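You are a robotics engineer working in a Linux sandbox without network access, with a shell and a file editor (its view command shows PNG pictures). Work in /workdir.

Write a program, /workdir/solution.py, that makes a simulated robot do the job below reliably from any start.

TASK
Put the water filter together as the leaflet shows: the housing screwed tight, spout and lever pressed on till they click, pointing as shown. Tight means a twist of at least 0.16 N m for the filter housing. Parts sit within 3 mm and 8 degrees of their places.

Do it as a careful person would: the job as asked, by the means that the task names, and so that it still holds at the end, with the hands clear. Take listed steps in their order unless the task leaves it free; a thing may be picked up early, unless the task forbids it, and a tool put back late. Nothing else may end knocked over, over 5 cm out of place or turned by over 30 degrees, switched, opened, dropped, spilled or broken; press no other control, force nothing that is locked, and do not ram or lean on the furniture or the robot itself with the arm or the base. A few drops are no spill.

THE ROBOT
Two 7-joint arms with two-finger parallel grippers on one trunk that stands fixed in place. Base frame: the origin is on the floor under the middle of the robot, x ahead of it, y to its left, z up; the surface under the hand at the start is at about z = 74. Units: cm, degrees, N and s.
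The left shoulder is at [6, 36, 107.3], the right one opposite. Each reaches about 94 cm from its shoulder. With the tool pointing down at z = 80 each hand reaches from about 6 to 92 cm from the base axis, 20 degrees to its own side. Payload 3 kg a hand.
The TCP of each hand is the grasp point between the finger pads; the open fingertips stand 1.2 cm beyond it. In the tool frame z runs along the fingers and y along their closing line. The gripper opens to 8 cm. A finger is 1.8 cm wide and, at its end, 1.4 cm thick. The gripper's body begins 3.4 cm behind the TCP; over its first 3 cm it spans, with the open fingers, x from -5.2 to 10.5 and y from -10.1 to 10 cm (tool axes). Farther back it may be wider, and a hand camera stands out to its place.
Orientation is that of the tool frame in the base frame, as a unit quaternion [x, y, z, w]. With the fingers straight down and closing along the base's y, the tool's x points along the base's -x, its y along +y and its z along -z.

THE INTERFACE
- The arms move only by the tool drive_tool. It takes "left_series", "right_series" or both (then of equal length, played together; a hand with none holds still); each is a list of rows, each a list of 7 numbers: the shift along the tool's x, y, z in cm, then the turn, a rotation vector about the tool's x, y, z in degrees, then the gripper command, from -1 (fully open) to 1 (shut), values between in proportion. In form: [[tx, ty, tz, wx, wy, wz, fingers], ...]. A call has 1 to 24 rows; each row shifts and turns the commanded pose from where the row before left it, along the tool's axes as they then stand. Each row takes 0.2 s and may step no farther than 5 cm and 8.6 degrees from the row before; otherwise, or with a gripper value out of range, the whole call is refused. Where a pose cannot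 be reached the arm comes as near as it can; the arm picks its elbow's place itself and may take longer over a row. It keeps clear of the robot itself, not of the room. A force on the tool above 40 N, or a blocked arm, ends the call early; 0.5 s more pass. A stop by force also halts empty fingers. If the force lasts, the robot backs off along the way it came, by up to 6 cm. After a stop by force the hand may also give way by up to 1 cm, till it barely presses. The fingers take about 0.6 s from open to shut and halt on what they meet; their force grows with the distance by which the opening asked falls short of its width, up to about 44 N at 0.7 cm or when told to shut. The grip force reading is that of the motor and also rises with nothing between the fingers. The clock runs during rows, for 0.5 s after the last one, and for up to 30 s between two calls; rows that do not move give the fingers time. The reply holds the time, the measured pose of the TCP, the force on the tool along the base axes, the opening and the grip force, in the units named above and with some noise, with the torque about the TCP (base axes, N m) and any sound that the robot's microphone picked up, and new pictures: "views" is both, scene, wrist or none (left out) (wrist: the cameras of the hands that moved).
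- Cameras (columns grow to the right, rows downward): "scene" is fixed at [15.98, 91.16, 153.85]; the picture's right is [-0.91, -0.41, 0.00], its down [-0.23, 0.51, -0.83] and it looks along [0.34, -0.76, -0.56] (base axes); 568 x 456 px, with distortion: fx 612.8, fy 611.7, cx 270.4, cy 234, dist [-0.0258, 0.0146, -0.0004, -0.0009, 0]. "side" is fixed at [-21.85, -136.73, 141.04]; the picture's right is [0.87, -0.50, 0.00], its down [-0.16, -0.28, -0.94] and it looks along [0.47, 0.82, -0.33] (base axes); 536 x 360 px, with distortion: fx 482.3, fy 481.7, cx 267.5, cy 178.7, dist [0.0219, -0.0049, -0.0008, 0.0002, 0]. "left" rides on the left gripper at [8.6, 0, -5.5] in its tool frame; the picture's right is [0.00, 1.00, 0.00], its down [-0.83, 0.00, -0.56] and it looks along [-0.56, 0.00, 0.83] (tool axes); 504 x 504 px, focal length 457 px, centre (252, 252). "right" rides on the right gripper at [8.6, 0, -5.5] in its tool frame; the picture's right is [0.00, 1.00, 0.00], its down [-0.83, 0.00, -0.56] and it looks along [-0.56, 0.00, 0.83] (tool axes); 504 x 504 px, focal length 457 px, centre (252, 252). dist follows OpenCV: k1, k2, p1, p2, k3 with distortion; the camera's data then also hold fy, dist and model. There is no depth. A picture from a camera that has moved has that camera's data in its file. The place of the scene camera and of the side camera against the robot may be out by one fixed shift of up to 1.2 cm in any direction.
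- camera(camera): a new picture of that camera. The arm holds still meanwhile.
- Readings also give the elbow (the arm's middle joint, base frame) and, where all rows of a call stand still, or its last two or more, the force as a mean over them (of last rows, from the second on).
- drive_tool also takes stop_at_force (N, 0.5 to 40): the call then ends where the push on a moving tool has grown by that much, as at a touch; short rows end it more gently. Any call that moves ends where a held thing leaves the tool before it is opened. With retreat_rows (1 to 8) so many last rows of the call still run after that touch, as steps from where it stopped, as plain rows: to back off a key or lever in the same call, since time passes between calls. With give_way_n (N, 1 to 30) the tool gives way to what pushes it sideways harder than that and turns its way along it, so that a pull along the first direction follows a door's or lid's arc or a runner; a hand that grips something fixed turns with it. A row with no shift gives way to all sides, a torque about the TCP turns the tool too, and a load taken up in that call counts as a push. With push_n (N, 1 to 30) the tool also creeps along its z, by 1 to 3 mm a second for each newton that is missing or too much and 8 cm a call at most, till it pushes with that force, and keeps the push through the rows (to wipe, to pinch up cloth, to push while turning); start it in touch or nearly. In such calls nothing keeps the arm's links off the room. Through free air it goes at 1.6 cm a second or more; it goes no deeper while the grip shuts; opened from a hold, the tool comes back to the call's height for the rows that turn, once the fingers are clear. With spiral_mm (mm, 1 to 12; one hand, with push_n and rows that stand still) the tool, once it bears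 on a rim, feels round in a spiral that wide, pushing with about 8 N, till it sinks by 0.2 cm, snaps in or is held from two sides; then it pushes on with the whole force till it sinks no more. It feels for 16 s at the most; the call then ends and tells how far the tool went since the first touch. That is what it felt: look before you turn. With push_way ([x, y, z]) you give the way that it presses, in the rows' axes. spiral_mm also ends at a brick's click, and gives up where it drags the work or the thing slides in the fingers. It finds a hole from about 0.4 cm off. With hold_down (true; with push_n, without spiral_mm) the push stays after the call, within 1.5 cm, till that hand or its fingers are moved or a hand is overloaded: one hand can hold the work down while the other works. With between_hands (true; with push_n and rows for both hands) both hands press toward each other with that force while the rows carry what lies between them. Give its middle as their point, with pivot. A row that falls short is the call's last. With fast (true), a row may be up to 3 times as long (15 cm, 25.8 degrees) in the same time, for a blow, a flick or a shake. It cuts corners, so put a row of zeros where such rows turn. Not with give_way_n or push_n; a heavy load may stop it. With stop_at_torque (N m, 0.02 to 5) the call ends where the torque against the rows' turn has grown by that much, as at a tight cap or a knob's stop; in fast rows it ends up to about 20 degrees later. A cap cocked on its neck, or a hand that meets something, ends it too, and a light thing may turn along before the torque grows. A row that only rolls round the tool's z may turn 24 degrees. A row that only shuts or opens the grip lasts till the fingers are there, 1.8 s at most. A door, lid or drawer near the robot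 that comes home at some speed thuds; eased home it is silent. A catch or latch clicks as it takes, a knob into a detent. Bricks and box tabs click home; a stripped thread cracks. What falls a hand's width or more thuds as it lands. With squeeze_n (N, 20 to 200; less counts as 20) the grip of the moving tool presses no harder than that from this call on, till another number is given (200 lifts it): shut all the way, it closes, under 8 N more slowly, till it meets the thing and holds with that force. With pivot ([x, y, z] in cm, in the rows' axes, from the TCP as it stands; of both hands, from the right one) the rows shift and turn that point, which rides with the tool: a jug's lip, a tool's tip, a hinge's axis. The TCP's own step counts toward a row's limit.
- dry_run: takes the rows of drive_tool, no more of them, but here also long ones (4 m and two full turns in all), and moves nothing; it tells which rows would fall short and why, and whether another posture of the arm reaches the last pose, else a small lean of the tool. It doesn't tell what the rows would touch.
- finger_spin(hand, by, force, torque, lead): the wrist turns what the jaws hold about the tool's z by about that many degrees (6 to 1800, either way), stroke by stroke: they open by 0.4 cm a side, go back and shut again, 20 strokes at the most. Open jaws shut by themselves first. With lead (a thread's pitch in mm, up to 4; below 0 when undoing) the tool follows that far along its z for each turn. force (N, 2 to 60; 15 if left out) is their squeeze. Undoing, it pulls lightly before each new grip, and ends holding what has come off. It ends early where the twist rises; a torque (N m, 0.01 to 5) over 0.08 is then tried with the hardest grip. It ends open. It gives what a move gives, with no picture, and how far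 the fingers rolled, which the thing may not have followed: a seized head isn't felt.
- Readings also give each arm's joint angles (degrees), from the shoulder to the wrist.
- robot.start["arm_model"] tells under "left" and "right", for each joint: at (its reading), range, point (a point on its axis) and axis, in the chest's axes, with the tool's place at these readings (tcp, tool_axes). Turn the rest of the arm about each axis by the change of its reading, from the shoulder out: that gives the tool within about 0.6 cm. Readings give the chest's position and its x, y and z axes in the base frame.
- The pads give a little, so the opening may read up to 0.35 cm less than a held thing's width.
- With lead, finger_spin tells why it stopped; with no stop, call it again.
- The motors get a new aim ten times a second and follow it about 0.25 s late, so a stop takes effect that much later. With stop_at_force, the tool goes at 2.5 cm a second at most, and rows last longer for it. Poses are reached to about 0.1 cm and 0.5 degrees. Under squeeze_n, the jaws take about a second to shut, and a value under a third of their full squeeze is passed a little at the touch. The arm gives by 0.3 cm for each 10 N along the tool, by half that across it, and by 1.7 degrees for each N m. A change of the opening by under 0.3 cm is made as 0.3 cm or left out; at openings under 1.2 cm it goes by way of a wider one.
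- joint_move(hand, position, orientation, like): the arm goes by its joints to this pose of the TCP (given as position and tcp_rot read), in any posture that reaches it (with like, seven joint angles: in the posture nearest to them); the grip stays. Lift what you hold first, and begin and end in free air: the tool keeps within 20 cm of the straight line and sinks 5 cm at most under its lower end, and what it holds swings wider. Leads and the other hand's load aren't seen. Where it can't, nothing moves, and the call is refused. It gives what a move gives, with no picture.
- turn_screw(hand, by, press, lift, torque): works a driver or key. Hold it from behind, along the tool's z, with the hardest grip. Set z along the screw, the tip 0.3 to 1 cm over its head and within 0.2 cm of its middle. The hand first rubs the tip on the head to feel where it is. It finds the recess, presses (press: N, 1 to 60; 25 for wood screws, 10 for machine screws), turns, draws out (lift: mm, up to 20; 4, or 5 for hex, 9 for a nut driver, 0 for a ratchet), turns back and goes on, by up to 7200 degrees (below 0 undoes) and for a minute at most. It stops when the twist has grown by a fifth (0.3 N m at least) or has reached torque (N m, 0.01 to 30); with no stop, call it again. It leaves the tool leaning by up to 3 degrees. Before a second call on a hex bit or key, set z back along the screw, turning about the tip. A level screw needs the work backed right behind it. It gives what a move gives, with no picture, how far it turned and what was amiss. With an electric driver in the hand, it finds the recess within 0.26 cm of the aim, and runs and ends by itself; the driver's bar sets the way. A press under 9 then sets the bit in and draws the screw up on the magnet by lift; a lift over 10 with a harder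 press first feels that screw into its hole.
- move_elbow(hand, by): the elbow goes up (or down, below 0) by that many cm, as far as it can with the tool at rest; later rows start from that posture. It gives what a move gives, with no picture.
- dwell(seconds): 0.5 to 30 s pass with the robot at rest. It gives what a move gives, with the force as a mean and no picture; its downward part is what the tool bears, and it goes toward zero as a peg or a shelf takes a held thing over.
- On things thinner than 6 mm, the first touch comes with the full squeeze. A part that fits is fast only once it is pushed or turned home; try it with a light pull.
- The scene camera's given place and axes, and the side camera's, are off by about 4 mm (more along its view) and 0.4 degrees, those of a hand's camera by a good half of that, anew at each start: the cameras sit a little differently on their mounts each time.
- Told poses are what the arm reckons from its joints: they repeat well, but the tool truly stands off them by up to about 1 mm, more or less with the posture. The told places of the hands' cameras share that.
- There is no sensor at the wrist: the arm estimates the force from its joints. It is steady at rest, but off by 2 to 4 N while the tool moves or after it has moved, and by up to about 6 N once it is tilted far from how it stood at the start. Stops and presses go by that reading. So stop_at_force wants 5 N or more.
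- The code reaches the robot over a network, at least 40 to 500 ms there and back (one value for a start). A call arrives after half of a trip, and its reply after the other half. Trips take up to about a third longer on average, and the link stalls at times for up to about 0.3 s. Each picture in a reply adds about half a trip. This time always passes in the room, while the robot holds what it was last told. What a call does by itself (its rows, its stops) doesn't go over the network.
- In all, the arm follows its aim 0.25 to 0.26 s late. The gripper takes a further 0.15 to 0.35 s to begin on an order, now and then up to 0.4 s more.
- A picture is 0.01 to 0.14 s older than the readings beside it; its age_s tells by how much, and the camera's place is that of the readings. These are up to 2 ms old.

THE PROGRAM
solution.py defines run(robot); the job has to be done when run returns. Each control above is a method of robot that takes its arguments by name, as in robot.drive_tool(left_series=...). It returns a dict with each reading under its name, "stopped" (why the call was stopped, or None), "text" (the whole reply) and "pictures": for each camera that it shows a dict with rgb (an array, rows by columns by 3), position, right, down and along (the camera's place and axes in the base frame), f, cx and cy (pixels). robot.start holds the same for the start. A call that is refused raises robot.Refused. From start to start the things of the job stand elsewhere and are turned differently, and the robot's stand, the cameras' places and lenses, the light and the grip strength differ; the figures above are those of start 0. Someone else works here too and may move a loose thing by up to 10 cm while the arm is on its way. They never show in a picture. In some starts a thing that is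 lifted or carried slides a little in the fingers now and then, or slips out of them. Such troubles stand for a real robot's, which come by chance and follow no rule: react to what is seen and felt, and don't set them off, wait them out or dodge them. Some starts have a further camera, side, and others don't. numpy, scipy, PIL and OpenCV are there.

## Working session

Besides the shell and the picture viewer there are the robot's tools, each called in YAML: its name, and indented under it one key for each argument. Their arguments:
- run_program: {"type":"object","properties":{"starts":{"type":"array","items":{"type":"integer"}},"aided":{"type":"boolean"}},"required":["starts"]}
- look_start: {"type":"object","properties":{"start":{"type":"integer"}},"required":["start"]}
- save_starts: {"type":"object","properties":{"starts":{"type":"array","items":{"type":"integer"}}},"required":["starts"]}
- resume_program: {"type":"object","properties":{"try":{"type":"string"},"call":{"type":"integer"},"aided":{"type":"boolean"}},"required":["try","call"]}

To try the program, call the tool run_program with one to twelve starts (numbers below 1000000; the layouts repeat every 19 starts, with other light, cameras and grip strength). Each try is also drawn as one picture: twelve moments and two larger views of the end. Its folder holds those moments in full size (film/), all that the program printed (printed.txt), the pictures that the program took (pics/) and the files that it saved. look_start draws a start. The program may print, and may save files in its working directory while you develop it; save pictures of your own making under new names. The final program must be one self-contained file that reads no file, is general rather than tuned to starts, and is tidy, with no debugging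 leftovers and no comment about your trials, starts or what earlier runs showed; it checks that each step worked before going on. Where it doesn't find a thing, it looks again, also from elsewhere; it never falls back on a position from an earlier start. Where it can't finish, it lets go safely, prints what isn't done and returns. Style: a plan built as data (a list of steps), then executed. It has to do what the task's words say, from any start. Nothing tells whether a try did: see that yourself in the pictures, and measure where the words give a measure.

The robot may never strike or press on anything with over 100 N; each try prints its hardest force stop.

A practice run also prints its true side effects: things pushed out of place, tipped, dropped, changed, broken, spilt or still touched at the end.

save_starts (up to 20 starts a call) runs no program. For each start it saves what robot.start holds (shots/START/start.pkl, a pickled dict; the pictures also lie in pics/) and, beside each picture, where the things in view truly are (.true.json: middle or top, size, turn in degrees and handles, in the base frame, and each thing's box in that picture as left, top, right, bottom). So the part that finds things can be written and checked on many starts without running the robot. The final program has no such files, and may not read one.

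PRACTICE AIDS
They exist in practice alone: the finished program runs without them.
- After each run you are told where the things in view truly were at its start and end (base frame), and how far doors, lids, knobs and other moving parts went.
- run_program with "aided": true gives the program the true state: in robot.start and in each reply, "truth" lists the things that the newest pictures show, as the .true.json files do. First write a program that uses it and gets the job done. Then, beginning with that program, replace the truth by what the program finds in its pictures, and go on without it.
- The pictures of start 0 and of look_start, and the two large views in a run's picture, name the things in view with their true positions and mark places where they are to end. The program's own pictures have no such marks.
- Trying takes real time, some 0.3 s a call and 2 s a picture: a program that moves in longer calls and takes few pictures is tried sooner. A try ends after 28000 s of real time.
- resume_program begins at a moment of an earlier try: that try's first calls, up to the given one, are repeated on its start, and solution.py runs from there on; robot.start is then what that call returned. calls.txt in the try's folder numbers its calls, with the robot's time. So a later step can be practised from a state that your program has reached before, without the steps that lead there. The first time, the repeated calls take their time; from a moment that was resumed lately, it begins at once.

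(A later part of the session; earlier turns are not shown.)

```bash
cd /workdir/dev && cat src/h_planning.py
```

```text
# ---------------------------------------------------------------- choosing grips and ways

LOOK_FROM = 7.0
SLACK = 1.8
CRUISE = TABLE + 23.0


class Room:
    """What stands on the table: known things, and clutter of which only the rough bulk is known."""

    def __init__(self, things, clutter):
        self.things, self.clutter = things, clutter
        self.points = np.vstack([np.zeros((0, 3))] + [thing.skin for thing in things])

    @staticmethod
    def least_gaps(points, poses, bodies):
        gaps = np.full(len(poses), 3.0)
        for body in bodies:
            low, high = body.shape.hull.min(0) - 3, body.shape.hull.max(0) + 3
            for k, pose in enumerate(poses):
                local = carry(inverse(pose @ body.pose), points)
                local = local[((local > low) & (local < high)).all(1)]
                if len(local):
                    gaps[k] = min(gaps[k], body.shape.gap(local).min())
        return gaps

    def clearance(self, poses, bodies):
        """How near the bodies, which ride with the tool, come to a known thing at each pose; 3 cm at the most."""
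        places = np.reshape(poses, (-1, 4, 4))[:, :3, 3]
        near = ((self.points > places.min(0, initial=999) - 32) & (self.points < places.max(0, initial=-999) + 32)).all(1)
        return self.least_gaps(self.points[near], poses, bodies)

    def arm_clearance(self, chain, joints):
        balls = chain.balls(joints)
        gaps = [thing.gap(balls) for thing in self.things if thing.shape is LEAFLET] + [balls[..., 2] - TABLE - 6]
        return np.min(gaps, axis=(0, 2)) - 6.0


def hand(opening):
    return [Thing(PALM, np.eye(4)), Thing(Fingers(opening), np.eye(4))]


def lowest(poses, bodies):
    """The height of the lowest point of the bodies at each pose."""
    poses = np.reshape(poses, (-1, 4, 4))
    return (poses[:, 2, :3] @ np.vstack([body.hull for body in bodies]).T).min(1) + poses[:, 2, 3]


def way_by_rows(arm, goal, room):
    """Poses that lead up, across and down to the goal, no higher than the things on the way require."""
    bodies = hand(arm.width) + [arm.load] * (arm.load is not None)
    spin = spin_between(arm.aim, goal)
    spins = [spin, spin - 360 * np.sign(spin)]
    for height in range(0, 30, 2):
        start, end = [at_level(pose, max(arm.aim[2, 3], goal[2, 3]) + height) for pose in (arm.aim, goal)]
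        for spin in list(spins):
            across = between(start, end, spin, stride=2.0, swing=3.75)
            checked = [start] + across[:-1] if height else across[:-1]
            if lowest([start] + across, bodies).min() < TABLE + 1.0:
                continue
            if min(room.clearance(checked, bodies).min(initial=3), Room.least_gaps(room.clutter, checked, bodies).min(initial=3) + 1) < 1.0 and height < 28:
                continue
            path = between(arm.aim, start) + across[::-2][::-1] + between(end, goal)
            joints, spare = arm.chain.follow(path, arm.joints)
            if spare[2:].min(initial=9) > 2 and room.arm_clearance(arm.chain, joints).min() > 1:
                return path
            spins.remove(spin)
    return None


def way_up(chain, pose, joints, bodies, level, straighten):
    """Poses that lift the bodies to a level and then turn the tool part of the way to pointing down; the last posture."""
    top = raised(pose, max(level - lowest(pose, bodies)[0], 0))
    axis = np.cross(top[:3, 2], -Z)
    turned = frame(top[:3, 3], (turn(unit(axis), straighten * (180 - lean(top))) @ top)[:3, :3])
    path = [pose] + between(pose, top) * (distance(pose, top) > 0.5) + between(top, turned) * (angle(top, turned) > 5)
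    postures, spare = chain.follow(path, joints)
    return path, postures[-1], spare[1:].min(initial=9)


def way_by_joints(arm, goal, room):
    """Poses that lead up from the tool and down to the goal, and the posture to swing into between them."""
    bodies = hand(arm.width) + [arm.load] * (arm.load is not None)
    posture, ways = arm.chain.postures([goal])[0][0], []
    for level, straighten in itertools.product(CRUISE + np.arange(0, 21, 4), (0.0, 0.6)):
        up, start, spare_up = way_up(arm.chain, arm.aim, arm.joints, bodies, level, straighten)
        down, end, spare_down = way_up(arm.chain, goal, posture, bodies, level, straighten)
        sweep = np.linspace(start, end, 24)
        tools = arm.chain.forward(sweep)[0]
        margin = min(room.clearance(tools[1:-1], bodies).min() - 2.5, room.arm_clearance(arm.chain, sweep).min() - 1,
                     lowest(tools, bodies).min() - TABLE - 12, spare_up, spare_down)
        ways.append((margin, (up[1:], down[::-1], end)))
        if margin > 0:
            break
    return max(ways, key=first)[1]


class Grip(NamedTuple):
    """A way to hold a part: the tool's pose in the part's frame, and the part's width between the pads."""
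    tool: np.ndarray
    width: float
    for_seating: bool
    cost: float


def grips(shape, height, width, spins=(0,), tilts=(0,), for_seating=True, cost=0.0, depth=PAD_MIDDLE):
    """The grips at a height on the part's z, `depth` beyond the TCP, that leave the part room in the hand."""
    found = []
    for spin, tilt in itertools.product(spins, tilts):
        tool = shift(z=height) @ turn(Z, spin) @ DOWN @ turn(Y, tilt) @ shift(z=-depth)
        skin = carry(inverse(tool), shape.skin)
        if PALM.gap(skin).min() > 0.25 and Fingers(width + 0.3).gap(skin).min() > 0.04:
            found.append(Grip(tool, width, for_seating, cost + abs(tilt) / 60))
    return found


class Reach:
    """How well each arm can hold a part at a pose: by each grip, and in each of the part's equal positions."""

    def __init__(self, arms, pose, equals, grips, room):
        self.places = np.array([pose @ equal for equal in equals])
        self.worth, self.joints = {}, {}
        tools = np.array([self.places @ grip.tool for grip in grips]).reshape(-1, 4, 4)
        openings = np.repeat([grip.width + SLACK for grip in grips], len(equals))
        room_left = np.minimum(lowest(tools, hand(8)[:1]) - TABLE - 0.3, 2.0)
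        for opening in set(openings):
            room_left[(openings == opening) & (lowest(tools, hand(opening)[1:]) < TABLE - 0.2)] = -1
        spares = {}
        for arm in arms:
            spares[arm], self.joints[arm] = np.full(len(tools), -90.0), np.zeros((len(tools), 7))
            some = room_left > 0.3
            if some.any():
                joints, spare = arm.chain.postures(tools[some])
                spare_above = arm.chain.solve(shift(z=LOOK_FROM) @ tools[some], joints, 4)[1]
                spares[arm][some] = np.where(room.arm_clearance(arm.chain, joints) > 1, np.minimum(spare, spare_above), -90)
                self.joints[arm][some] = joints
        room_left[np.max(list(spares.values()), axis=0) < 5] = -1
        crowding = np.zeros(len(tools))
        for opening, height in itertools.product(set(openings), (0, 3, 6)):
            some = (openings == opening) & (room_left > 0.3)
            room_left[some] = np.minimum(room_left[some], room.clearance(shift(z=height) @ tools[some], hand(opening)))
            if height == 0:
                crowding[some] = np.clip(1 - Room.least_gaps(room.clutter, tools[some], hand(opening)), 0, 2)
        for arm in arms:
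            worth = np.minimum(spares[arm], 30) / 30 + np.sqrt(np.maximum(room_left, 0)) * 1.5 - crowding
            worth -= np.abs(self.joints[arm][:, [2, 4]]).sum(1) / 200
            self.worth[arm] = np.where((spares[arm] >= 5) & (room_left > 0.3), worth, -np.inf).reshape(len(grips), -1)
            self.joints[arm] = self.joints[arm].reshape(len(grips), -1, 7)

    def by_grip(self):
        return np.max([worth.max(1) for worth in self.worth.values()], axis=0)


class Leg(NamedTuple):
    """One carry: the part's pose as it is taken and as it is put down."""
    worth: float
    arm: Arm
    grip: Grip
    start: np.ndarray
    end: np.ndarray


def best_leg(start, end, grips):
    legs = []
    likeness = np.einsum("sij,eij->se", start.places[:, :3, :3], end.places[:, :3, :3])
    turning = np.degrees(np.arccos(np.clip((likeness - 1) / 2, -1, 1)))
    for arm in start.worth:
        swing = np.abs(start.joints[arm][:, :, None] - end.joints[arm][:, None]).max(-1)
        worth = start.worth[arm][:, :, None] + end.worth[arm][:, None] - swing / 300 - turning / 250
        worth -= np.array([grip.cost for grip in grips])[:, None, None]
        g, s, e = np.unravel_index(worth.argmax(), worth.shape)
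        legs.append(Leg(worth[g, s, e], arm, grips[g], start.places[s], end.places[e]))
    return max(legs, key=first)


def best_few(grips, worth, count=10):
    order = np.argsort(-(worth - [grip.cost for grip in grips]))
    order = order[np.isfinite(worth[order])]
    return [grips[k] for k in order[::len(order) // count + 1]]


def plan_leg(arms, step, pose, seat, stops, room):
    """The next carry of a part: to its seat if one grip serves both ends, else to a stop for a new grip.

    Gives the leg, and whether it ends at the seat.
    """
    def reach(at, grips):
        return Reach(arms, at, step.equals, grips, room)

    seating = [grip for grip in step.grips if grip.for_seating]
    at_seat = reach(seat, seating)
    seating = [grip for grip, worth in zip(seating, at_seat.by_grip()) if np.isfinite(worth)]
    if not seating:
        raise Trouble(f"no arm can reach the seat of the {step.part}")
    at_seat = reach(seat, seating)
    direct = best_leg(reach(pose, seating), at_seat, seating)
    if np.isfinite(direct.worth):
        return direct, True
    taking = best_few(step.grips, reach(pose, step.grips).by_grip())
    if not taking:
        raise Trouble(f"no arm can take the {step.part} as it lies")
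    seating = best_few(seating, at_seat.by_grip())
    at_start, at_seat, routes = reach(pose, taking), reach(seat, seating), []
    for stop in stops:
        leg = best_leg(at_start, reach(stop, taking), taking)
        if np.isfinite(leg.worth):
            worth = leg.worth + best_leg(reach(stop, seating), at_seat, seating).worth - distance(pose, stop) / 40
            routes += [(worth, leg)] * int(np.isfinite(worth))
        if len(routes) >= 6:
            break
    if not routes:
        raise Trouble(f"there is no place to take a new grip on the {step.part}")
    return max(routes, key=first)[1], False
```

```bash
cd /workdir/dev && cat src/i_job.py; cat tail.py; cat build.sh
```

```text
# ---------------------------------------------------------------- the plan

class Step(NamedTuple):
    """Putting one part in its place."""
    part: str
    seat: np.ndarray    # the part's pose in the frame of the base
    grips: list
    equals: list        # turns after which the part is the same
    looks: tuple        # heights over the seat at which part and base are compared; nothing touches above the last
    lower_to: float     # height over the seat to which it must go without force
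    finish: str         # "drop", "screw" or "click"
    centre_on: str = "base"
    squeeze: float = 9.0    # how far the jaws are asked to shut beyond the part's width

    @property
    def let_go_at(self):
        return self.lower_to if self.finish == "drop" else 0.0


SPINS = [turn(Z, spin) for spin in range(0, 360, 15)]


def either_way_up(height):
    return SPINS + [shift(z=height) @ UPSIDE_DOWN @ spin for spin in SPINS]


PLAN = [
    Step("seal", POST @ shift(z=2.6), grips(SEAL, 1.05, 2.6) + grips(SEAL, 1.4, 2.6, tilts=(-45,), for_seating=False),
         either_way_up(1.2), looks=(5.3, 3.7), lower_to=1.45, finish="drop", squeeze=0.35),
    Step("cartridge", POST @ shift(z=3.8),
         grips(CARTRIDGE, 4.2, 3.4) + grips(CARTRIDGE, 5.9, 3.4, tilts=(-45, -50), for_seating=False),
         either_way_up(7.3), looks=(4.2, 2.5), lower_to=0.0, finish="drop"),
    Step("sleeve", POST @ shift(z=2.6),
         grips(SLEEVE, 5.4, 5.0) + grips(SLEEVE, 6.8, 5.0, tilts=(-45, -55), for_seating=False),
         either_way_up(8.4), looks=(10.8, 9.0), lower_to=0.0, finish="drop", centre_on="cartridge"),
    Step("stopper", POST @ shift(z=10.1), grips(STOPPER, 2.4, 1.8),
         SPINS, looks=(3.6, 1.6), lower_to=0.0, finish="drop", centre_on="cartridge"),
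    Step("housing", POST @ shift(z=2.6),
         grips(HOUSING, 12.2, 3.8)
         + grips(HOUSING, 12.35, 3.8, tilts=(-45, -55, -65, -78, -90), for_seating=False, depth=0.5)
         + grips(HOUSING, 12.35, 3.8, tilts=(45, 55, 65), for_seating=False, depth=0.5, cost=0.7),
         SPINS, looks=(12.0, 1.9), lower_to=0.8, finish="screw"),
    Step("spout", SOCKET @ shift(z=3.1),
         grips(SPOUT, 8.4, 0.9, spins=range(-30, 31, 15), tilts=(0, -12, 12))
         + grips(SPOUT, 8.4, 0.9, spins=range(150, 211, 15), tilts=(0, -12, 12), cost=1.0),
         [UPRIGHT], looks=(4.0, 2.1), lower_to=0.25, finish="click"),
    Step("lever", STEM @ shift(z=3.15),
         grips(LEVER, 1.35, 2.5, spins=range(0, 360, 6), tilts=(-35, -30, -25, 0, 15, 20, 25, 30)),
         [UPRIGHT], looks=(3.8, 1.6), lower_to=0.75, finish="click"),
]

STATIONS = [("left", 34, 33, 20), ("left", 34, 6, 20), ("left", 52, 16, 14),
            ("right", 34, -33, 20), ("right", 34, -6, 20), ("right", 52, -16, 14)]
FOUND = 1.1


def station(x, y, pitch, height=50.0):
    """The tool pose that holds the camera over a point of the table, pitched forward."""
    return shift(x, y, TABLE + height) @ turn(Y, -pitch) @ DOWN @ turn(Z, 90) @ inverse(CAMERA)


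# ---------------------------------------------------------------- carrying it out

class Job:
    def __init__(self, robot):
        self.arms = {side: Arm(robot, side) for side in ("left", "right")}
        self.things, self.seated, self.unsure = {}, [], set(KINDS)
        self.leaflets, self.clutter, self.top, self.sought = [], np.zeros((0, 3)), None, None

    # -- knowing where things are

    def others(self, *names):
        return [thing for name, thing in self.things.items() if name not in names]

    def room(self, *without):
        return Room(self.others(*without) + self.leaflets, self.clutter)

    def note(self, name, thing):
        """Record where a thing is. What is seated rides with the base."""
        if name == "base" and self.seated:
            motion = thing.pose @ inverse(self.things["base"].pose)
            self.things.update({part: self.things[part].moved(motion) for part in self.seated})
        self.things[name] = thing
        self.unsure.discard(name)

    def survey(self):
        """Look over the whole table with both hands."""
        views = []
        for side, *place in STATIONS:
            arm = self.use(self.arms[side])
            self.swing(arm, station(*place))
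            views.append(arm.look())
        search = Search(views, [])
        self.top, self.leaflets = search.table_top(), search.leaflets()
        search.account_for(*self.leaflets)
        self.recognise(search, self.top)
        self.clutter = search.clutter(self.top)

    def recognise(self, search, area):
        """Check the things that the views should show, and search the area for those that are missing."""
        loose = [name for name in KINDS if name not in self.seated]
        for name in loose:
            thing = self.things.get(name)
            if thing is not None and any(view.shows(view.project(thing.hull)).mean() > 0.8 for view in search.views):
                score, seen = Search(search.views, self.others(name)).judge(thing)
                self.unsure.add(name)
                if score > FOUND:
                    self.note(name, seen)
        search.account_for(*self.others(*self.unsure))
        for name in [name for name in loose if name in self.unsure]:
            score, thing = 0.0, None
            if name == "spout" and "stand" in self.things:
                score, thing = search.judge(Thing(SPOUT, self.things["stand"].pose @ IN_STAND))
            if score < FOUND:
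                score, thing = search.find(KINDS[name], area)
            if score > FOUND:
                self.note(name, thing)
                search.account_for(thing)

    def look_for(self, name):
        """Look from above round where the thing was last, then over the whole table, then from other places."""
        self.sought = name
        if name in self.things:
            x, y, _ = self.things[name].middle
            arm = self.use(self.arms["left" if y > 0 else "right"])
            views = []
            for side in (-7, 7):
                self.swing(arm, station(np.clip(x - 14, 30, 58), y + side, 16, 44))
                views.append(arm.look())
            near = np.hypot(GROUND[..., 0] - x, GROUND[..., 1] - y) < 25
            self.recognise(Search(views, self.leaflets), self.top & near)
        if name in self.unsure:
            self.survey()
        if name in self.unsure:
            raise Trouble(f"the {name} is not to be seen")

    # -- getting about

    def use(self, arm):
        """Get the other arm out of this one's way."""
        for other in self.arms.values():
            if other is not arm and distance(other.aim, other.park) > 3:
                self.swing(other, other.park)
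        return arm

    def swing(self, arm, goal):
        """Go to the goal by the joints, high above everything."""
        if self.top is None and arm.aim[2, 3] < CRUISE + 9:
            arm.line(at_level(arm.aim, CRUISE + 10))
        up, down, joints = way_by_joints(arm, goal, self.room())
        arm.follow(up)
        arm.jump(down[0], joints)
        arm.follow(down[1:])

    def carry_to(self, arm, goal):
        path = way_by_rows(arm, goal, self.room())
        if path is None:
            self.swing(arm, goal)
        else:
            arm.follow(path)

    def stops(self, name):
        """Upright poses for a part on free spots of the table, the nearest first."""
        kind, here = KINDS[name], self.things[name].middle
        inland = cv2.distanceTransform(self.top.astype(np.uint8), cv2.DIST_L2, 3) * CELL > 8
        spots = GROUND[::8, ::8][inland[::8, ::8]]
        spots = spots[np.argsort(np.linalg.norm(spots - here, axis=1))]
        taken = np.vstack([self.room(name).points, self.clutter])[:, :2]
        rest = resting(kind.shape, UPRIGHT)[0]
        needed = np.abs(carry(rest, kind.shape.hull)[:, :2]).max() + 3.5
        for spot in spots[:120]:
            if np.linalg.norm(taken - spot[:2], axis=1).min() > needed:
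                yield from [frame(spot) @ turn(Z, yaw) @ rest for yaw in range(0, 1 if kind.round else 360, 60)]

    # -- handling a part

    def seat_of(self, step):
        seat = self.things["base"].pose @ step.seat
        if step.centre_on != "base":
            guide = self.things[step.centre_on]
            seat[:2, 3] = carry(guide.pose, guide.shape.hull[:, 2].max() * Z)[:2]
        return seat

    def take(self, step, leg):
        """Go to the part, look at it from close by and grip it. False if it has to be planned anew."""
        arm, name, grip = self.use(leg.arm), step.part, leg.grip
        believed = Thing(KINDS[name].shape, leg.start)
        self.swing(arm, raised(leg.start @ grip.tool, LOOK_FROM))
        arm.jaws(grip.width + SLACK)
        score, thing = Search([arm.look()], self.others(name)).judge(believed, np.array([0.3, 0.3, 0.06, 0.3, 0.3, 3.0]))
        if score < (0.8 if name == self.sought else 1.05):
            self.unsure.add(name)
            return False
        self.note(name, thing)
        tool = thing.pose @ grip.tool
        tool = raised(tool, max(TABLE + 0.12 - lowest(tool, hand(arm.width))[0], 0))
        arm.line(raised(tool, LOOK_FROM - 2.5))
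        if arm.feel_to(tool, 8, 0.25) > 0.3:
            self.unsure.add(name)
            raise Trouble(f"the hand met something on its way to the {name}")
        before = arm.aim
        arm.jaws(grip.width - step.squeeze)
        if not -0.45 < arm.width - grip.width < 0.25:
            self.unsure.add(name)
            raise Trouble(f"the fingers closed to {arm.width:.1f} cm, not on the {name}")
        load = Thing(rubber_seal(arm.width + 0.04) if name == "seal" else thing.shape, inverse(before) @ thing.pose)
        del self.things[name]
        arm.load = load.moved(shift(y=-carry(load.pose, carry(grip.tool, PAD_MIDDLE * Z))[1]))
        arm.follow(between(arm.aim, raised(arm.aim, 2.2), stride=0.75))
        self.see_load(arm, arm.look())
        return True

    def see_load(self, arm, view):
        """Find how the part sits in the fingers now."""
        hinge, others = arm.aim @ shift(z=PAD_MIDDLE), self.others()
        search = Search([view], others)
        score, kept = search.judge(arm.held, np.array([0.04, 0.02, 0.03, 0.2, 0.5, 1.5]), hinge)
        for drop in (0.0, 0.8, 1.6, 2.4):
            better, slid = search.judge(arm.held.moved(shift(z=-drop)), np.array([0.25, 0.03, 0.3, 0.5, 5.0, 2.0]), hinge)
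            if better > score + 0.08:
                score, kept = better, slid
        arm.load = kept.moved(inverse(arm.aim))
        return score

    def see_base(self, view, others, doubt):
        base, support = fit(self.things["base"], [view], self.others("base") + others,
                            np.array([doubt, doubt, 0.06, 0.1, 0.1, 5 * doubt]))
        if support < 0.35:
            self.unsure.add("base")
            raise Trouble("the base is not where it was")
        self.note("base", base)

    def tool_for(self, step, arm, place):
        """The tool pose that puts the held part at the place, with no needless turn of a round one."""
        if KINDS[step.part].round:
            place = place @ turn(Z, -heading(inverse(arm.held.pose) @ place))
        return place @ inverse(arm.load.pose)

    def release(self, step, arm, grip):
        self.note(step.part, Thing(KINDS[step.part].shape, arm.held.pose))
        arm.load = None
        arm.jaws(grip.width + SLACK)
        arm.follow(between(arm.aim, raised(arm.aim, LOOK_FROM), stride=1.5))

    def set_down(self, step, leg):
        arm = leg.arm
        self.carry_to(arm, raised(leg.end, 2.0) @ inverse(arm.load.pose))
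        self.see_load(arm, arm.look())
        tool = self.tool_for(step, arm, leg.end)
        arm.line(raised(tool, 1.2))
        arm.feel_to(raised(tool, -0.3), 5, 0.12)
        self.release(step, arm, leg.grip)

    def line_up(self, step, arm, heights):
        """Compare part and base in pictures from the heights over the seat, till the part is right above it."""
        for number, height in enumerate(list(heights) + [heights[-1]] * 2):
            if number:
                tool = raised(self.tool_for(step, arm, self.seat_of(step)), height)
                arm.line(at_level(tool, max(tool[2, 3], arm.aim[2, 3] - 0.5)))
                if arm.aim[2, 3] > tool[2, 3] + 0.05 and arm.feel_to(tool, 6, 0.25) > 0.3:
                    raise Trouble(f"the {step.part} met something above its seat")
            view = arm.look()
            self.see_base(view, [arm.held], 0.12 if number else 0.35)
            self.see_load(arm, view)
            miss = (arm.held.pose - self.seat_of(step))[:2, 3]
            if number >= len(heights) - 1 and np.linalg.norm(miss) < 0.1 and lean(arm.held.pose) < 1.0:
                return

    def seat(self, step, leg):
        arm = leg.arm
        self.carry_to(arm, raised(leg.end, step.looks[0]) @ inverse(arm.load.pose))
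        self.line_up(step, arm, step.looks)
        for attempt in range(3):
            tool = self.tool_for(step, arm, self.seat_of(step))
            arm.line(raised(tool, step.looks[-1] - 0.1))
            if arm.feel_to(raised(tool, step.lower_to), 6, 0.15) < 0.3:
                break
            arm.line(raised(tool, step.looks[-1]))
            self.line_up(step, arm, step.looks[-1:])
        else:
            raise Trouble(f"the {step.part} does not go down to its seat")
        if step.finish == "screw":
            self.screw(arm, leg.grip)
        if step.finish == "click":
            self.click(step, arm)
        self.release(step, arm, leg.grip)
        self.check_seat(step, arm.look())

    def screw(self, arm, grip):
        """Turn the housing in strokes, pressing down so that the base stays put, until the twist says it is tight."""
        def roll(degrees, stride, **options):
            return arm.play([arm.aim @ turn(Z, part) for part in spread(0, degrees, stride)[1:]], **options)

        def ease():
            level = arm.aim
            arm.play([raised(level, 0.045 * push - 0.03)])
            arm.aim = level

        push, turned = 14, 0.0
        while turned < 1500:
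            if arm.chain.high[6] - arm.joints[6] < 70:
                load, arm.load = arm.load, None
                arm.jaws(grip.width + 2.4)
                roll(arm.chain.low[6] + 20 - arm.joints[6], 22)
                arm.jaws(0)
                arm.load = load
            before = arm.joints[6]
            stroke = min(arm.chain.high[6] - 20 - before, 160)
            stopped = arm.play([arm.aim] * 4 + [arm.aim @ turn(Z, part) for part in spread(0, stroke, 8)[1:]],
                               push_n=push, stop_at_torque=0.35)
            if stopped:
                arm.play([arm.aim] * 6 + [arm.aim @ turn(Z, min(1.5 * k, 6)) for k in range(1, 8)], push_n=push, hold_down=True)
            twist = abs(arm.torque[2])
            ease()
            turned += arm.joints[6] - before
            if stopped and twist > 0.3:
                return
        raise Trouble("the housing does not get tight")

    def click(self, step, arm):
        for force in (30, 36):
            arm.play([raised(arm.aim, -0.08 * k) for k in range(1, 25)], stop_at_force=force)
            if arm.heard:
                return
        raise Trouble(f"the {step.part} does not click")

    def check_seat(self, step, view):
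        name = step.part
        self.see_base(view, [], 0.5 if step.finish == "screw" else 0.15)
        seat = self.seat_of(step)
        score, thing = Search([view], []).judge(Thing(KINDS[name].shape, seat), np.array([0.08, 0.08, 0.25, 0.5, 0.5, 3.0]))
        self.note(name, thing)
        self.seated.append(name)

    def advance(self, step):
        """Carry the part once. True if it is seated then."""
        for name in ("base", step.part):
            if name in self.unsure:
                self.look_for(name)
        leg, to_seat = plan_leg(list(self.arms.values()), step, self.things[step.part].pose,
                                raised(self.seat_of(step), step.let_go_at), self.stops(step.part), self.room(step.part))
        if self.take(step, leg):
            (self.seat if to_seat else self.set_down)(step, leg)
        return step.part in self.seated

    def recover(self, step, trouble):
        for arm in self.arms.values():
            if arm.load is not None and isinstance(trouble, Dropped):
                self.things[step.part], arm.load = Thing(KINDS[step.part].shape, arm.held.pose), None
                self.unsure.add(step.part)
            if arm.load is not None:
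                raise trouble
            if arm.aim[2, 3] < CRUISE:
                arm.jaws(min(arm.width + 1, 8))
                arm.line(raised(arm.aim, 6))

    def do(self, step):
        for _ in range(8):
            try:
                if self.advance(step):
                    return
            except Trouble as trouble:
                self.recover(step, trouble)
        raise Trouble("too many tries")


def run(robot):
    job = Job(robot)
    job.survey()
    for step in PLAN:
        job.do(step)
    for arm in job.arms.values():
        job.use(arm)


# ---- development logging
import pickle, time, traceback
np.set_printoptions(precision=2, suppress=True, linewidth=200)
_LOG, _NOTES, _ST = [], [], {'t': 0, 'truth': {}}
_CEN={'seal':('rubber seal',(0,0,.6)),'cartridge':('carbon cartridge',(0,0,3.65)),'sleeve':('pleated sleeve',(0,0,4.2)),'stopper':('cartridge stopper',(0,0,1.3)),'housing':('filter housing',(0,0,6.5)),'spout':('filter spout',(2.45,0,5.87)),'lever':('filter lever',(0,-1.05,.9)),'base':('water filter base',(0,.9,2.9)),'stand':('spout stand',(0,0,1.35))}
def _say(*a): _NOTES.append(f"{len(_LOG)-1:3d} {_ST['t']:6.1f} "+' '.join(str(x) for x in a))
def _err(name, thing):
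    t=_ST['truth'].get(_CEN[name][0]); c=carry(thing.pose,_CEN[name][1]); s=f"{name} {c} h{heading(thing.pose):.1f} l{lean(thing.pose):.1f}"
    return s+(f" ERR {c-t['centre']} true yaw {t['yaw']} tilt {t['tilt']}" if t else '')
def _inhand(o):
    j=_ST.get('job')
    if not j or 'left_position' not in o: return
    for h,a in j.arms.items():
        if a.load is None: _ST.pop(h,None); continue
        n=next((n for n,k in KINDS.items() if k.shape is a.load.shape),'seal'); t=[t for t in o.get('truth') or [] if t['name']==_CEN[n][0]]
        if not t: continue
        p=carry(inverse(frame(o[h+'_position'],Rotation.from_quat(o[h+'_tcp_rot']).as_matrix())),t[0]['centre'])
        p0=_ST.get(h,carry(a.load.pose,_CEN[n][1]))
        if np.linalg.norm(p-p0)>.25: _say('  SLID',n,p-p0,'tilt',t[0]['tilt'],'z',t[0]['centre'][2],'w',o[h+'_width']); p0=p
        _ST[h]=p0
class _Proxy:
    def __init__(s, robot): s._r = robot; s.start = robot.start; s.Refused = robot.Refused; _LOG.append(('start', {}, dict(robot.start)))
    def __getattr__(s, name):
        def call(**kw):
            try: o = getattr(s._r, name)(**kw)
            except s.Refused as e: _LOG.append((name, kw, str(e))); _say('REFUSED',name,e); raise
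            _LOG.append((name, kw, dict(o))); _ST['t']=o.get('time_s',_ST['t'])
            if name=='camera': _ST['truth']={t['name']:t for t in o.get('truth') or [] if 'centre' in t}
            _inhand(o)
            h='left' if 'left_series' in kw or kw.get('hand')=='left' else 'right'
            if o.get('stopped') or o.get('heard') or 'push_n' in kw: _say('   *',name,{k:v for k,v in kw.items() if 'series' not in k and k not in('position','like','orientation')},'|',str(o.get('stopped'))[:110],'| heard',o.get('heard'),'z',o[h+'_position'][2],'F',o[h+'_contact_force'],'T',o[h+'_wrist_torque'],'w',o[h+'_width'],'j7',o[h+'_joint angles'][6])
            return o
        return call
def _wrap(cls,name,after=None,before=None):
    f=getattr(cls,name)
    def g(*a,**k):
        if before: before(*a,**k)
        try: r=f(*a,**k)
        except Trouble as e:
            if not getattr(e,'said',0): _say('TROUBLE in',name,e); e.said=1
            raise
        if after: after(r,*a,**k)
        return r
    setattr(cls,name,g)
_fit=fit
def fit(*a,**k):
    r=_fit(*a,**k); _ST['sup']=r[1]; return r
_wrap(Search,'judge',lambda r,*a,**k:_ST.update(score=r[0]))
_wrap(Job,'note',lambda r,j,n,t:_say('  note',_err(n,t),f"sup {_ST.get('sup',0):.2f} score {_ST.get('score',0):.2f}"))
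_wrap(Job,'see_load',lambda r,j,arm,*a:_say('  load',_err(next((n for n,k in KINDS.items() if k.shape is arm.load.shape),'seal'),arm.held),f"sup {r:.2f} w {arm.width} inhand {arm.load.pose[:3,3]}"))
_wrap(Job,'take',lambda r,j,s,leg:_say('took',r,'w',leg.arm.width),lambda j,s,leg:_say('TAKE',s.part,leg.arm.side,'tilt',round(lean(leg.grip.tool@DOWN)),'worth',round(leg.worth,1)))
for _n in 'survey look_for set_down seat screw click check_seat'.split(): _wrap(Job,_n,None,lambda *a,_n=_n,**k:_say(_n.upper()))
_wrap(Job,'advance');_wrap(Job,'do',None,lambda j,s:_ST.update(job=j))
_run = run
def run(robot):
    try: _run(_Proxy(robot))
    except Exception: print(traceback.format_exc()[-100:]); _say(traceback.format_exc())
    finally: pickle.dump(_LOG, open('log.pkl', 'wb')); open('notes.txt','w').write('\n'.join(_NOTES)+'\n')
#!/bin/bash
cd /workdir/dev; if [ "$1" = final ]; then cat src/*.py > ../solution.py; else cat src/*.py tail.py > ../solution.py; fi
python -c "import ast;ast.parse(open('/workdir/solution.py').read())"; wc -l ../solution.py
```

```bash
cd /workdir/dev && cat lib.py rp.py ed.py q6.py; ls ../runs | tail -30; cat list.txt | head -40
```

```text
import sys,glob,pickle,time,os
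from PIL import Image
SRC=sorted(glob.glob('/workdir/dev/src/*.py'))
exec(compile(''.join(open(f).read() for f in SRC),'/workdir/dev/all.py','exec'))
open('/workdir/dev/all.py','w').write(''.join(open(f).read() for f in SRC))
np.set_printoptions(precision=3,suppress=True,linewidth=190)
def told(pic): return frame(pic['position'],Rotation.from_matrix(np.array([pic['right'],pic['down'],pic['along']]).T).as_matrix())
def tcp(st,h): return frame(st[h+'_position'],Rotation.from_quat(st[h+'_tcp_rot']).as_matrix())
def tile(ims,cols,out='/workdir/dev/m1.png'):
    h=max(i.shape[0] for i in ims);w=max(i.shape[1] for i in ims);M=np.zeros((h*((len(ims)+cols-1)//cols),w*cols,3),np.uint8)
    for k,i in enumerate(ims): M[(k//cols)*h:(k//cols)*h+i.shape[0],(k%cols)*w:(k%cols)*w+i.shape[1]]=i
    Image.fromarray(M).save(out)
def overlay(view,things,others=(),size=500,crop=True,solid=True,gamma=.8):
    P=[];C=[]
    for j,t in enumerate(things):
        p=carry(t.pose,t.shape.edges(carry(inverse(t.pose),view.eye))[0]);s=view.shows(view.project(p),0)
        for b in list(others)+view.in_front+list(things)*solid: s[s]=~b.hides(p[s],view.eye)
        P.append(view.project(p[s]));C+=[[(0,255,0),(255,0,255),(255,255,0),(0,255,255)][j%4]]*s.sum()
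    P=np.vstack(P);lo=np.zeros(2);n=504
    if crop and len(P):
        n=int(min(504,np.ptp(P,axis=0).max()+24));lo=np.clip(np.round((P.min(0)+P.max(0)-n)/2),0,504-n)
    x,y=lo.astype(int);k=size/n
    im=cv2.resize((255*(view.rgb[y:y+n,x:x+n]/255.)**gamma).astype(np.uint8),(size,size),interpolation=cv2.INTER_CUBIC if k>1 else cv2.INTER_AREA)
    for q,c in zip(P,C): cv2.circle(im,tuple(np.round(((q-lo+.5)*k-.5)*16).astype(int)),13,c,-1,cv2.LINE_AA,4)
    return np.ascontiguousarray(im[::-1,::-1])
NAMES={'rubber seal':SEAL,'carbon cartridge':CARTRIDGE,'pleated sleeve':SLEEVE,'cartridge stopper':STOPPER,'filter housing':HOUSING,'filter spout':SPOUT,'filter lever':LEVER,'water filter base':BASE,'spout stand':STAND}
CEN={'rubber seal':(0,0,.6),'carbon cartridge':(0,0,3.65),'pleated sleeve':(0,0,4.2),'cartridge stopper':(0,0,1.3),'filter housing':(0,0,6.5),'filter spout':(2.45,0,5.87),'filter lever':(0,-1.05,.9),'water filter base':(0,.9,2.9),'spout stand':(0,0,1.35)}
def trues(truth): return {t['name']:Thing(NAMES[t['name']],frame(t['centre'])@turn(Z,t['yaw'])@turn(Y,t['tilt'])@frame(-np.array(CEN[t['name']]))) for t in truth if t['name'] in NAMES}
def loadviews(*files):
    L=sum([pickle.load(open(f if '/' in f else f'/workdir/runs/{f}/log.pkl','rb')) for f in files],[]);best={'left':(0,CAMERA),'right':(0,CAMERA)};out=[]
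    for n,h,st,pic in L:
        if best[h][0]<.88:
            f,s=fit(Thing(Fingers(st[h+'_width']),np.eye(4)),[View(pic,CAMERA,[])],[],np.array([.17,.17,.3,.03,.03,.15]),CAMERA,solid=False)
            if s>max(.75,best[h][0]): best[h]=(s,inverse(f.pose)@CAMERA)
    for n,h,st,pic in L:
        tool=told(pic)@inverse(CAMERA);v=View(pic,tool@best[h][1],[Thing(Fingers(st[h+'_width']),tool)]);v.name,v.h,v.st,v.tool=n,h,st,tool;v.T=trues(st.get('truth') or []);out.append(v)
    return out
import json
def layout(s):
    T={}
    for k in(s%19,s%19+19):
        for f in glob.glob(f'/workdir/shots/{k}/pics/*.true.json'):
            j=json.load(open(f));j=j['things'] if isinstance(j,dict) else j
            T.update({x.shape:x for x in trues([t for t in j if 'centre' in t]).values()})
    return T
PAL={'table':(200,180,130),'pale':(255,255,255),'glass':(120,220,220),'blue':(0,0,255),'red':(255,0,0),'wood':(150,80,0),'dark':(70,0,90)}
def paintpic(v,op=None):
    im=np.zeros((504,504,3),np.uint8)
    for k,c in PAL.items(): im[v.paints&PAINTS[k]>0]=c
    if op is not None: im[~op]//=3
    return im[::-1,::-1]
# replay helpers: views(run) gives View objects for all camera calls
exec(open('/workdir/dev/lib.py').read())
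def load(run): return pickle.load(open(f'/workdir/runs/{run}/log.pkl','rb'))
class Done(BaseException): pass
class Replay:
    class Refused(Exception): pass
    def __init__(s,L,upto=None): s.L=L;s.k=0;s.start=L[0][2];s.upto=upto or len(L)-1
    def __getattr__(s,name):
        def call(**kw):
            s.k+=1
            if s.k>s.upto or s.L[s.k][0]!=name: raise Done((s.k,name))
            if isinstance(s.L[s.k][2],str): raise s.Refused(s.L[s.k][2])
            return s.L[s.k][2]
        return call
def views(run):
    L=load(run);R=Replay(L);A={h:Arm(R,h) for h in('left','right')};out={}
    for k,(n,kw,o) in enumerate(L):
        if isinstance(o,dict) and 'left_position' in o: last=o
        if n=='camera':
            a=A[kw['camera']];a.read(last);a.load=None if float(last[a.side+'_gripper_force'])<3 else 1;R.k=k-1;v=a.look();v.T={t.shape:t for t in trues([t for t in o.get('truth') or [] if 'centre' in t]).values()};v.tool=a.aim;v.o=last;v.h=a.side;v.w=a.width;out[k]=v
    return out
def sub(f,a,b):
    f='/workdir/dev/src/'+f;s=open(f).read();assert s.count(a)==1,(f,a,s.count(a));open(f,'w').write(s.replace(a,b))
def cut(f,a,b,new):
    f='/workdir/dev/src/'+f;s=open(f).read();i=s.index(a);j=s.index(b,i) if b else len(s);open(f,'w').write(s[:i]+new+s[j:])
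exec(open('/workdir/dev/rp.py').read())
for r in('021_start62','021_start63'):
  L=load(r);print(L[0][2]['arm_model']['right']['range'][6]);k0=[int(l.split()[0]) for l in open(f'/workdir/runs/{r}/notes.txt') if 'SCREW' in l][0]
  for k in range(k0-1,min(len(L),k0+24)):
    n,kw,o=L[k]
    if n!='drive_tool': continue
    h='left' if 'left_series' in kw else 'right';rows=np.array(kw[h+'_series']);t=[t for t in o['truth'] if 'housing' in t['name']][0]
    print(k,len(rows),f"dz {rows[:,2].sum():.2f} rz {rows[:,5].sum():.0f} g {rows[-1,6]:.1f}",'P' if 'push_n' in kw else ' ',o[h+'_position'],o[h+'_width'],o[h+'_contact_force'],o[h+'_wrist_torque'][2],'|',t['centre'],t['yaw'],t['tilt'],str(o['stopped'])[30:60])
V=views('021_start61');ims=[]
for k in(193,198,204,210):
    v=V[k];ims.append(overlay(v,[v.T[SPOUT]],size=500,crop=False))
V=views('021_start66')
for k in list(V)[-4:]:
    v=V[k];ims.append(overlay(v,[v.T[SPOUT]],size=500,crop=False))
tile(ims,4)
013_start1
014_start1
015_start1
016_start1
017_start38
017_start39
017_start40
017_start41
017_start42
017_start43
017_start44
017_start45
017_start46
017_start47
017_start48
017_start49
018_start57
018_start58
018_start59
019_start60
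019_start61
019_start62
019_start63
020_start60
021_start61
021_start62
021_start63
021_start64
021_start65
021_start66
== 0 [65.71, 16.07, 99.87] [50.8, -33.09, 99.15] scene [ 15.98  91.16 153.85] ['scene', 'right', 'left', 'side']
    water filter base        [65.0, -3.1, 76.9] [16.8, 12.4, 5.8] -177.0 0 [74.0, 79.8] 
    rubber seal              [57.9, -19.3, 74.6] [2.6, 2.6, 1.2] 9.0 0 [74.0, 75.2] 
    carbon cartridge         [52.9, 12.5, 77.6] [3.4, 3.4, 7.3] 59.0 0 [74.0, 81.3] 
    pleated sleeve           [53.6, 21.9, 78.2] [5.0, 5.0, 8.4] 71.0 0 [74.0, 82.4] 
    cartridge stopper        [40.0, -17.3, 75.3] [4.8, 4.8, 2.6] -10.0 0 [74.0, 76.6] 
    filter housing           [69.0, -21.6, 77.6] [7.2, 7.2, 13.0] 28.0 90 [74.0, 81.2] 
    filter spout             [50.9, -25.1, 81.1] [6.8, 1.9, 11.7] -60.0 3 [75.1, 87.0] 
    filter lever             [48.4, -2.5, 74.9] [2.5, 4.6, 1.8] -171.0 0 [74.0, 75.8] 
    divider                  [46.5, -47.9, 77.0] [4.5, 0.3, 4.1] -180.0 0 [75.0, 79.1] 
    spout stand              [48.6, -21.0, 75.3] [14.0, 6.0, 2.7] -60.0 0 [74.0, 76.7] 
    upper tier               [62.5, -45.0, 75.6] [16.6, 5.2, 3.2] -180.0 0 [74.0, 77.2] 
    divider                  [46.5, -52.1, 77.0] [4.5, 0.3, 4.1] -180.0 0 [75.0, 79.1] 
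    divider rack             [46.5, -50.0, 75.1] [7.4, 6.8, 2.2] -90.0 0 [74.0, 76.2] 
    sesame brittle packet    [53.5, 36.8, 75.3] [10.5, 4.8, 2.6] -2.0 0 [74.0, 76.6] 
    inner lid                [62.5, -54.5, 74.9] [17.2, 5.8, 1.8] -180.0 0 [74.0, 75.8] 
    leaflet                  [88.7, -6.1, 87.3] [42.0, 19.3, 26.5] -97.0 0 [74.0, 100.5] 
== 1 [65.02, 21.03, 103.29] [49.46, -27.95, 109.37] scene [  5.2  -61.61 143.66] ['scene', 'right', 'left', 'side']
    water filter base        [53.6, 5.1, 76.9] [16.8, 12.4, 5.8] -115.0 0 [74.0, 79.8] 
    rubber seal              [37.3, 25.8, 74.6] [2.6, 2.6, 1.2] -2.0 0 [74.0, 75.2] 
    carbon cartridge         [28.8, 12.6, 77.6] [3.4, 3.4, 7.3] 120.0 0 [74.0, 81.3] 
    pleated sleeve           [55.8, 27.7, 78.2] [5.0, 5.0, 8.4] -58.0 0 [74.0, 82.4] 
    cartridge stopper        [51.5, -22.8, 75.3] [4.8, 4.8, 2.6] 180.0 0 [74.0, 76.6] 
    filter housing           [32.8, 0.0, 77.6] [7.2, 7.2, 13.0] 42.0 90 [74.0, 81.2] 
    filter spout             [37.2, -26.1, 81.1] [6.8, 1.9, 11.7] -89.0 3 [75.1, 87.0] 
    filter lever             [38.1, 19.1, 74.9] [2.5, 4.6, 1.8] 124.0 0 [74.0, 75.8] 
    upper tier               [52.5, -40.0, 75.6] [16.6, 5.2, 3.2] -180.0 0 [74.0, 77.2] 
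    spout stand              [37.1, -21.4, 75.3] [14.0, 6.0, 2.7] -89.0 0 [74.0, 76.7] 
    leaflet                  [76.7, -8.2, 87.3] [42.0, 19.3, 26.5] -88.0 0 [74.0, 100.5] 
    divider                  [36.5, -42.9, 77.0] [4.5, 0.3, 4.1] -180.0 0 [75.0, 79.1] 
    divider rack             [36.5, -45.0, 75.1] [7.4, 6.8, 2.2] -90.0 0 [74.0, 76.2] 
    sesame brittle packet    [43.5, 41.8, 75.3] [10.5, 4.8, 2.6] -2.0 0 [74.0, 76.6] 
    inner lid                [52.5, -49.5, 74.9] [17.2, 5.8, 1.8] -180.0 0 [74.0, 75.8] 
== 2 [49.09, 16.2, 99.2] [47.49, -23.82, 106.3] scene [ 24.55 -93.85 156.23] ['scene', 'right', 'left', 'side']
    water filter base        [69.7, 3.2, 76.9] [16.8, 12.4, 5.8] -103.0 0 [74.0, 79.8] 
    rubber seal              [63.3, -12.3, 74.6] [2.6, 2.6, 1.2] 93.0 0 [74.0, 75.2] 
    carbon cartridge         [43.8, 18.8, 77.6] [3.4, 3.4, 7.3] 153.0 0 [74.0, 81.3] 
    pleated sleeve           [55.4, 17.8, 78.2] [5.0, 5.0, 8.4] 6.0 0 [74.0, 82.4] 
    cartridge stopper        [62.0, -25.0, 75.3] [4.8, 4.8, 2.6] 39.0 0 [74.0, 76.6] 
    filter housing           [50.8, -1.7, 77.6] [7.2, 7.2, 13.0] 40.0 90 [74.0, 81.2] 
```

```bash
cd /workdir && grep -v '  note\|  load' runs/021_start62/notes.txt | cut -c1-260 | tail -60; ls runs/021_start62 runs/021_start62/film
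```

```text
117  183.6 took True w 3.8
117  183.6 SET_DOWN
122  196.0    * drive_tool {'stop_at_force': 5} | stopped in row 12 (left hand): the force on the tool changed by as much as was asked; the commanded pose now l | heard None z 86.89 F [-1.1, -0.4, 0.9] T [0.06, 0.09, 0.01] w 3.8 j7 -156.1
124  198.9 TAKE housing right tilt 0 worth 6.1
135  216.2 took True w 3.83
135  216.2 SEAT
144  233.3 SCREW
148  244.5    * drive_tool {'push_n': 14, 'stop_at_torque': 0.35} | None | heard None z 89.72 F [-5.4, -4.4, 10.4] T [-0.05, -0.07, 0.22] w 3.86 j7 -25.0
150  250.4    * drive_tool {'push_n': 14, 'stop_at_torque': 0.35} | None | heard None z 89.62 F [-7.2, -5.7, 14.0] T [-0.18, 0.04, 0.34] w 3.86 j7 92.0
155  263.2    * drive_tool {'push_n': 14, 'stop_at_torque': 0.35} | None | heard None z 89.34 F [-5.3, -3.6, 14.1] T [-0.28, 0.01, 0.26] w 3.86 j7 -21.3
157  269.5    * drive_tool {'push_n': 14, 'stop_at_torque': 0.35} | None | heard None z 89.25 F [-6.4, -2.3, 14.7] T [-0.33, -0.02, 0.36] w 3.86 j7 92.3
161  276.4    * drive_tool {} | stopped in row 1 (right hand): the force on the tool passed its limit at 40 N (the readings are from after the | heard None z 89.49 F [-1.9, 0.6, 1.3] T [-0.12, -0.08, 0.18] w 5.1 j7 -170.1
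162  283.0    * drive_tool {'push_n': 14, 'stop_at_torque': 0.35} | None | heard None z 89.34 F [-5.6, -8.2, 14.5] T [0.39, 0.07, 0.19] w 3.83 j7 -21.8
164  288.4    * drive_tool {'push_n': 14, 'stop_at_torque': 0.35} | None | heard None z 89.25 F [-7.0, -3.9, 14.8] T [-0.3, 0.04, 0.12] w 3.83 j7 92.2
169  300.9    * drive_tool {'push_n': 14, 'stop_at_torque': 0.35} | None | heard None z 89.34 F [-5.2, -5.8, 12.1] T [0.11, 0.18, 0.19] w 3.86 j7 -21.4
171  306.8    * drive_tool {'push_n': 14, 'stop_at_torque': 0.35} | None | heard None z 89.22 F [-3.4, -3.5, 14.3] T [-0.22, 0.25, 0.29] w 3.86 j7 92.4
176  319.3    * drive_tool {'push_n': 14, 'stop_at_torque': 0.35} | None | heard None z 89.24 F [-5.5, -6.4, 14.7] T [0.05, 0.02, 0.28] w 3.8 j7 -21.8
178  324.8    * drive_tool {'push_n': 14, 'stop_at_torque': 0.35} | None | heard None z 89.14 F [-5.6, -5.3, 13.4] T [-0.03, 0.23, 0.12] w 3.8 j7 92.1
182  331.0    * drive_tool {} | stopped in row 1 (right hand): the force on the tool passed its limit at 40 N (the readings are from after the | heard None z 89.36 F [-2.7, -1.2, 1.4] T [0.11, -0.22, 0.26] w 3.83 j7 -169.7
183  337.1    * drive_tool {'push_n': 14, 'stop_at_torque': 0.35} | None | heard None z 89.26 F [-8.4, -9.2, 15.2] T [0.12, 0.23, 0.2] w 3.83 j7 -21.7
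184  337.9   SLID housing [-0.06  0.09 -0.23] tilt 0 z 83.4 w 3.83
185  342.5    * drive_tool {'push_n': 14, 'stop_at_torque': 0.35} | None | heard None z 89.13 F [-8.9, -2.7, 12.9] T [-0.03, -0.21, 0.32] w 3.83 j7 91.8
186  343.3 TROUBLE in screw the housing does not get tight
186  343.3 Traceback (most recent call last):
  File "solution.py", line 1461, in run
    try: _run(_Proxy(robot))
         ~~~~^^^^^^^^^^^^^^^
  File "solution.py", line 1401, in run
    job.do(step)
    ~~~~~~^^^^^^
  File "solution.py", line 1443, in g
    try: r=f(*a,**k)
           ~^^^^^^^^
  File "solution.py", line 1393, in do
    self.recover(step, trouble)
    ~~~~~~~~~~~~^^^^^^^^^^^^^^^
  File "solution.py", line 1382, in recover
    raise trouble
  File "solution.py", line 1390, in do
    if self.advance(step):
       ~~~~~~~~~~~~^^^^^^
  File "solution.py", line 1443, in g
    try: r=f(*a,**k)
           ~^^^^^^^^
  File "solution.py", line 1373, in advance
    (self.seat if to_seat else self.set_down)(step, leg)
    ~~~~~~~~~~~~~~~~~~~~~~~~~~~~~~~~~~~~~~~~~^^^^^^^^^^^
  File "solution.py", line 1443, in g
    try: r=f(*a,**k)
           ~^^^^^^^^
  File "solution.py", line 1313, in seat
    self.screw(arm, leg.grip)
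    ~~~~~~~~~~^^^^^^^^^^^^^^^
  File "solution.py", line 1443, in g
    try: r=f(*a,**k)
           ~^^^^^^^^
  File "solution.py", line 1348, in screw
    raise Trouble("the housing does not get tight")
<run_path>.Trouble: the housing does not get tight

runs/021_start62:
calls.txt
film
film.png
log.pkl
notes.txt
pics
printed.txt
solution.py

runs/021_start62/film:
00_0s.png
01_30s.png
02_46s.png
03_74s.png
04_95s.png
05_117s.png
06_139s.png
07_163s.png
08_196s.png
09_250s.png
10_301s.png
11_343s.png
```

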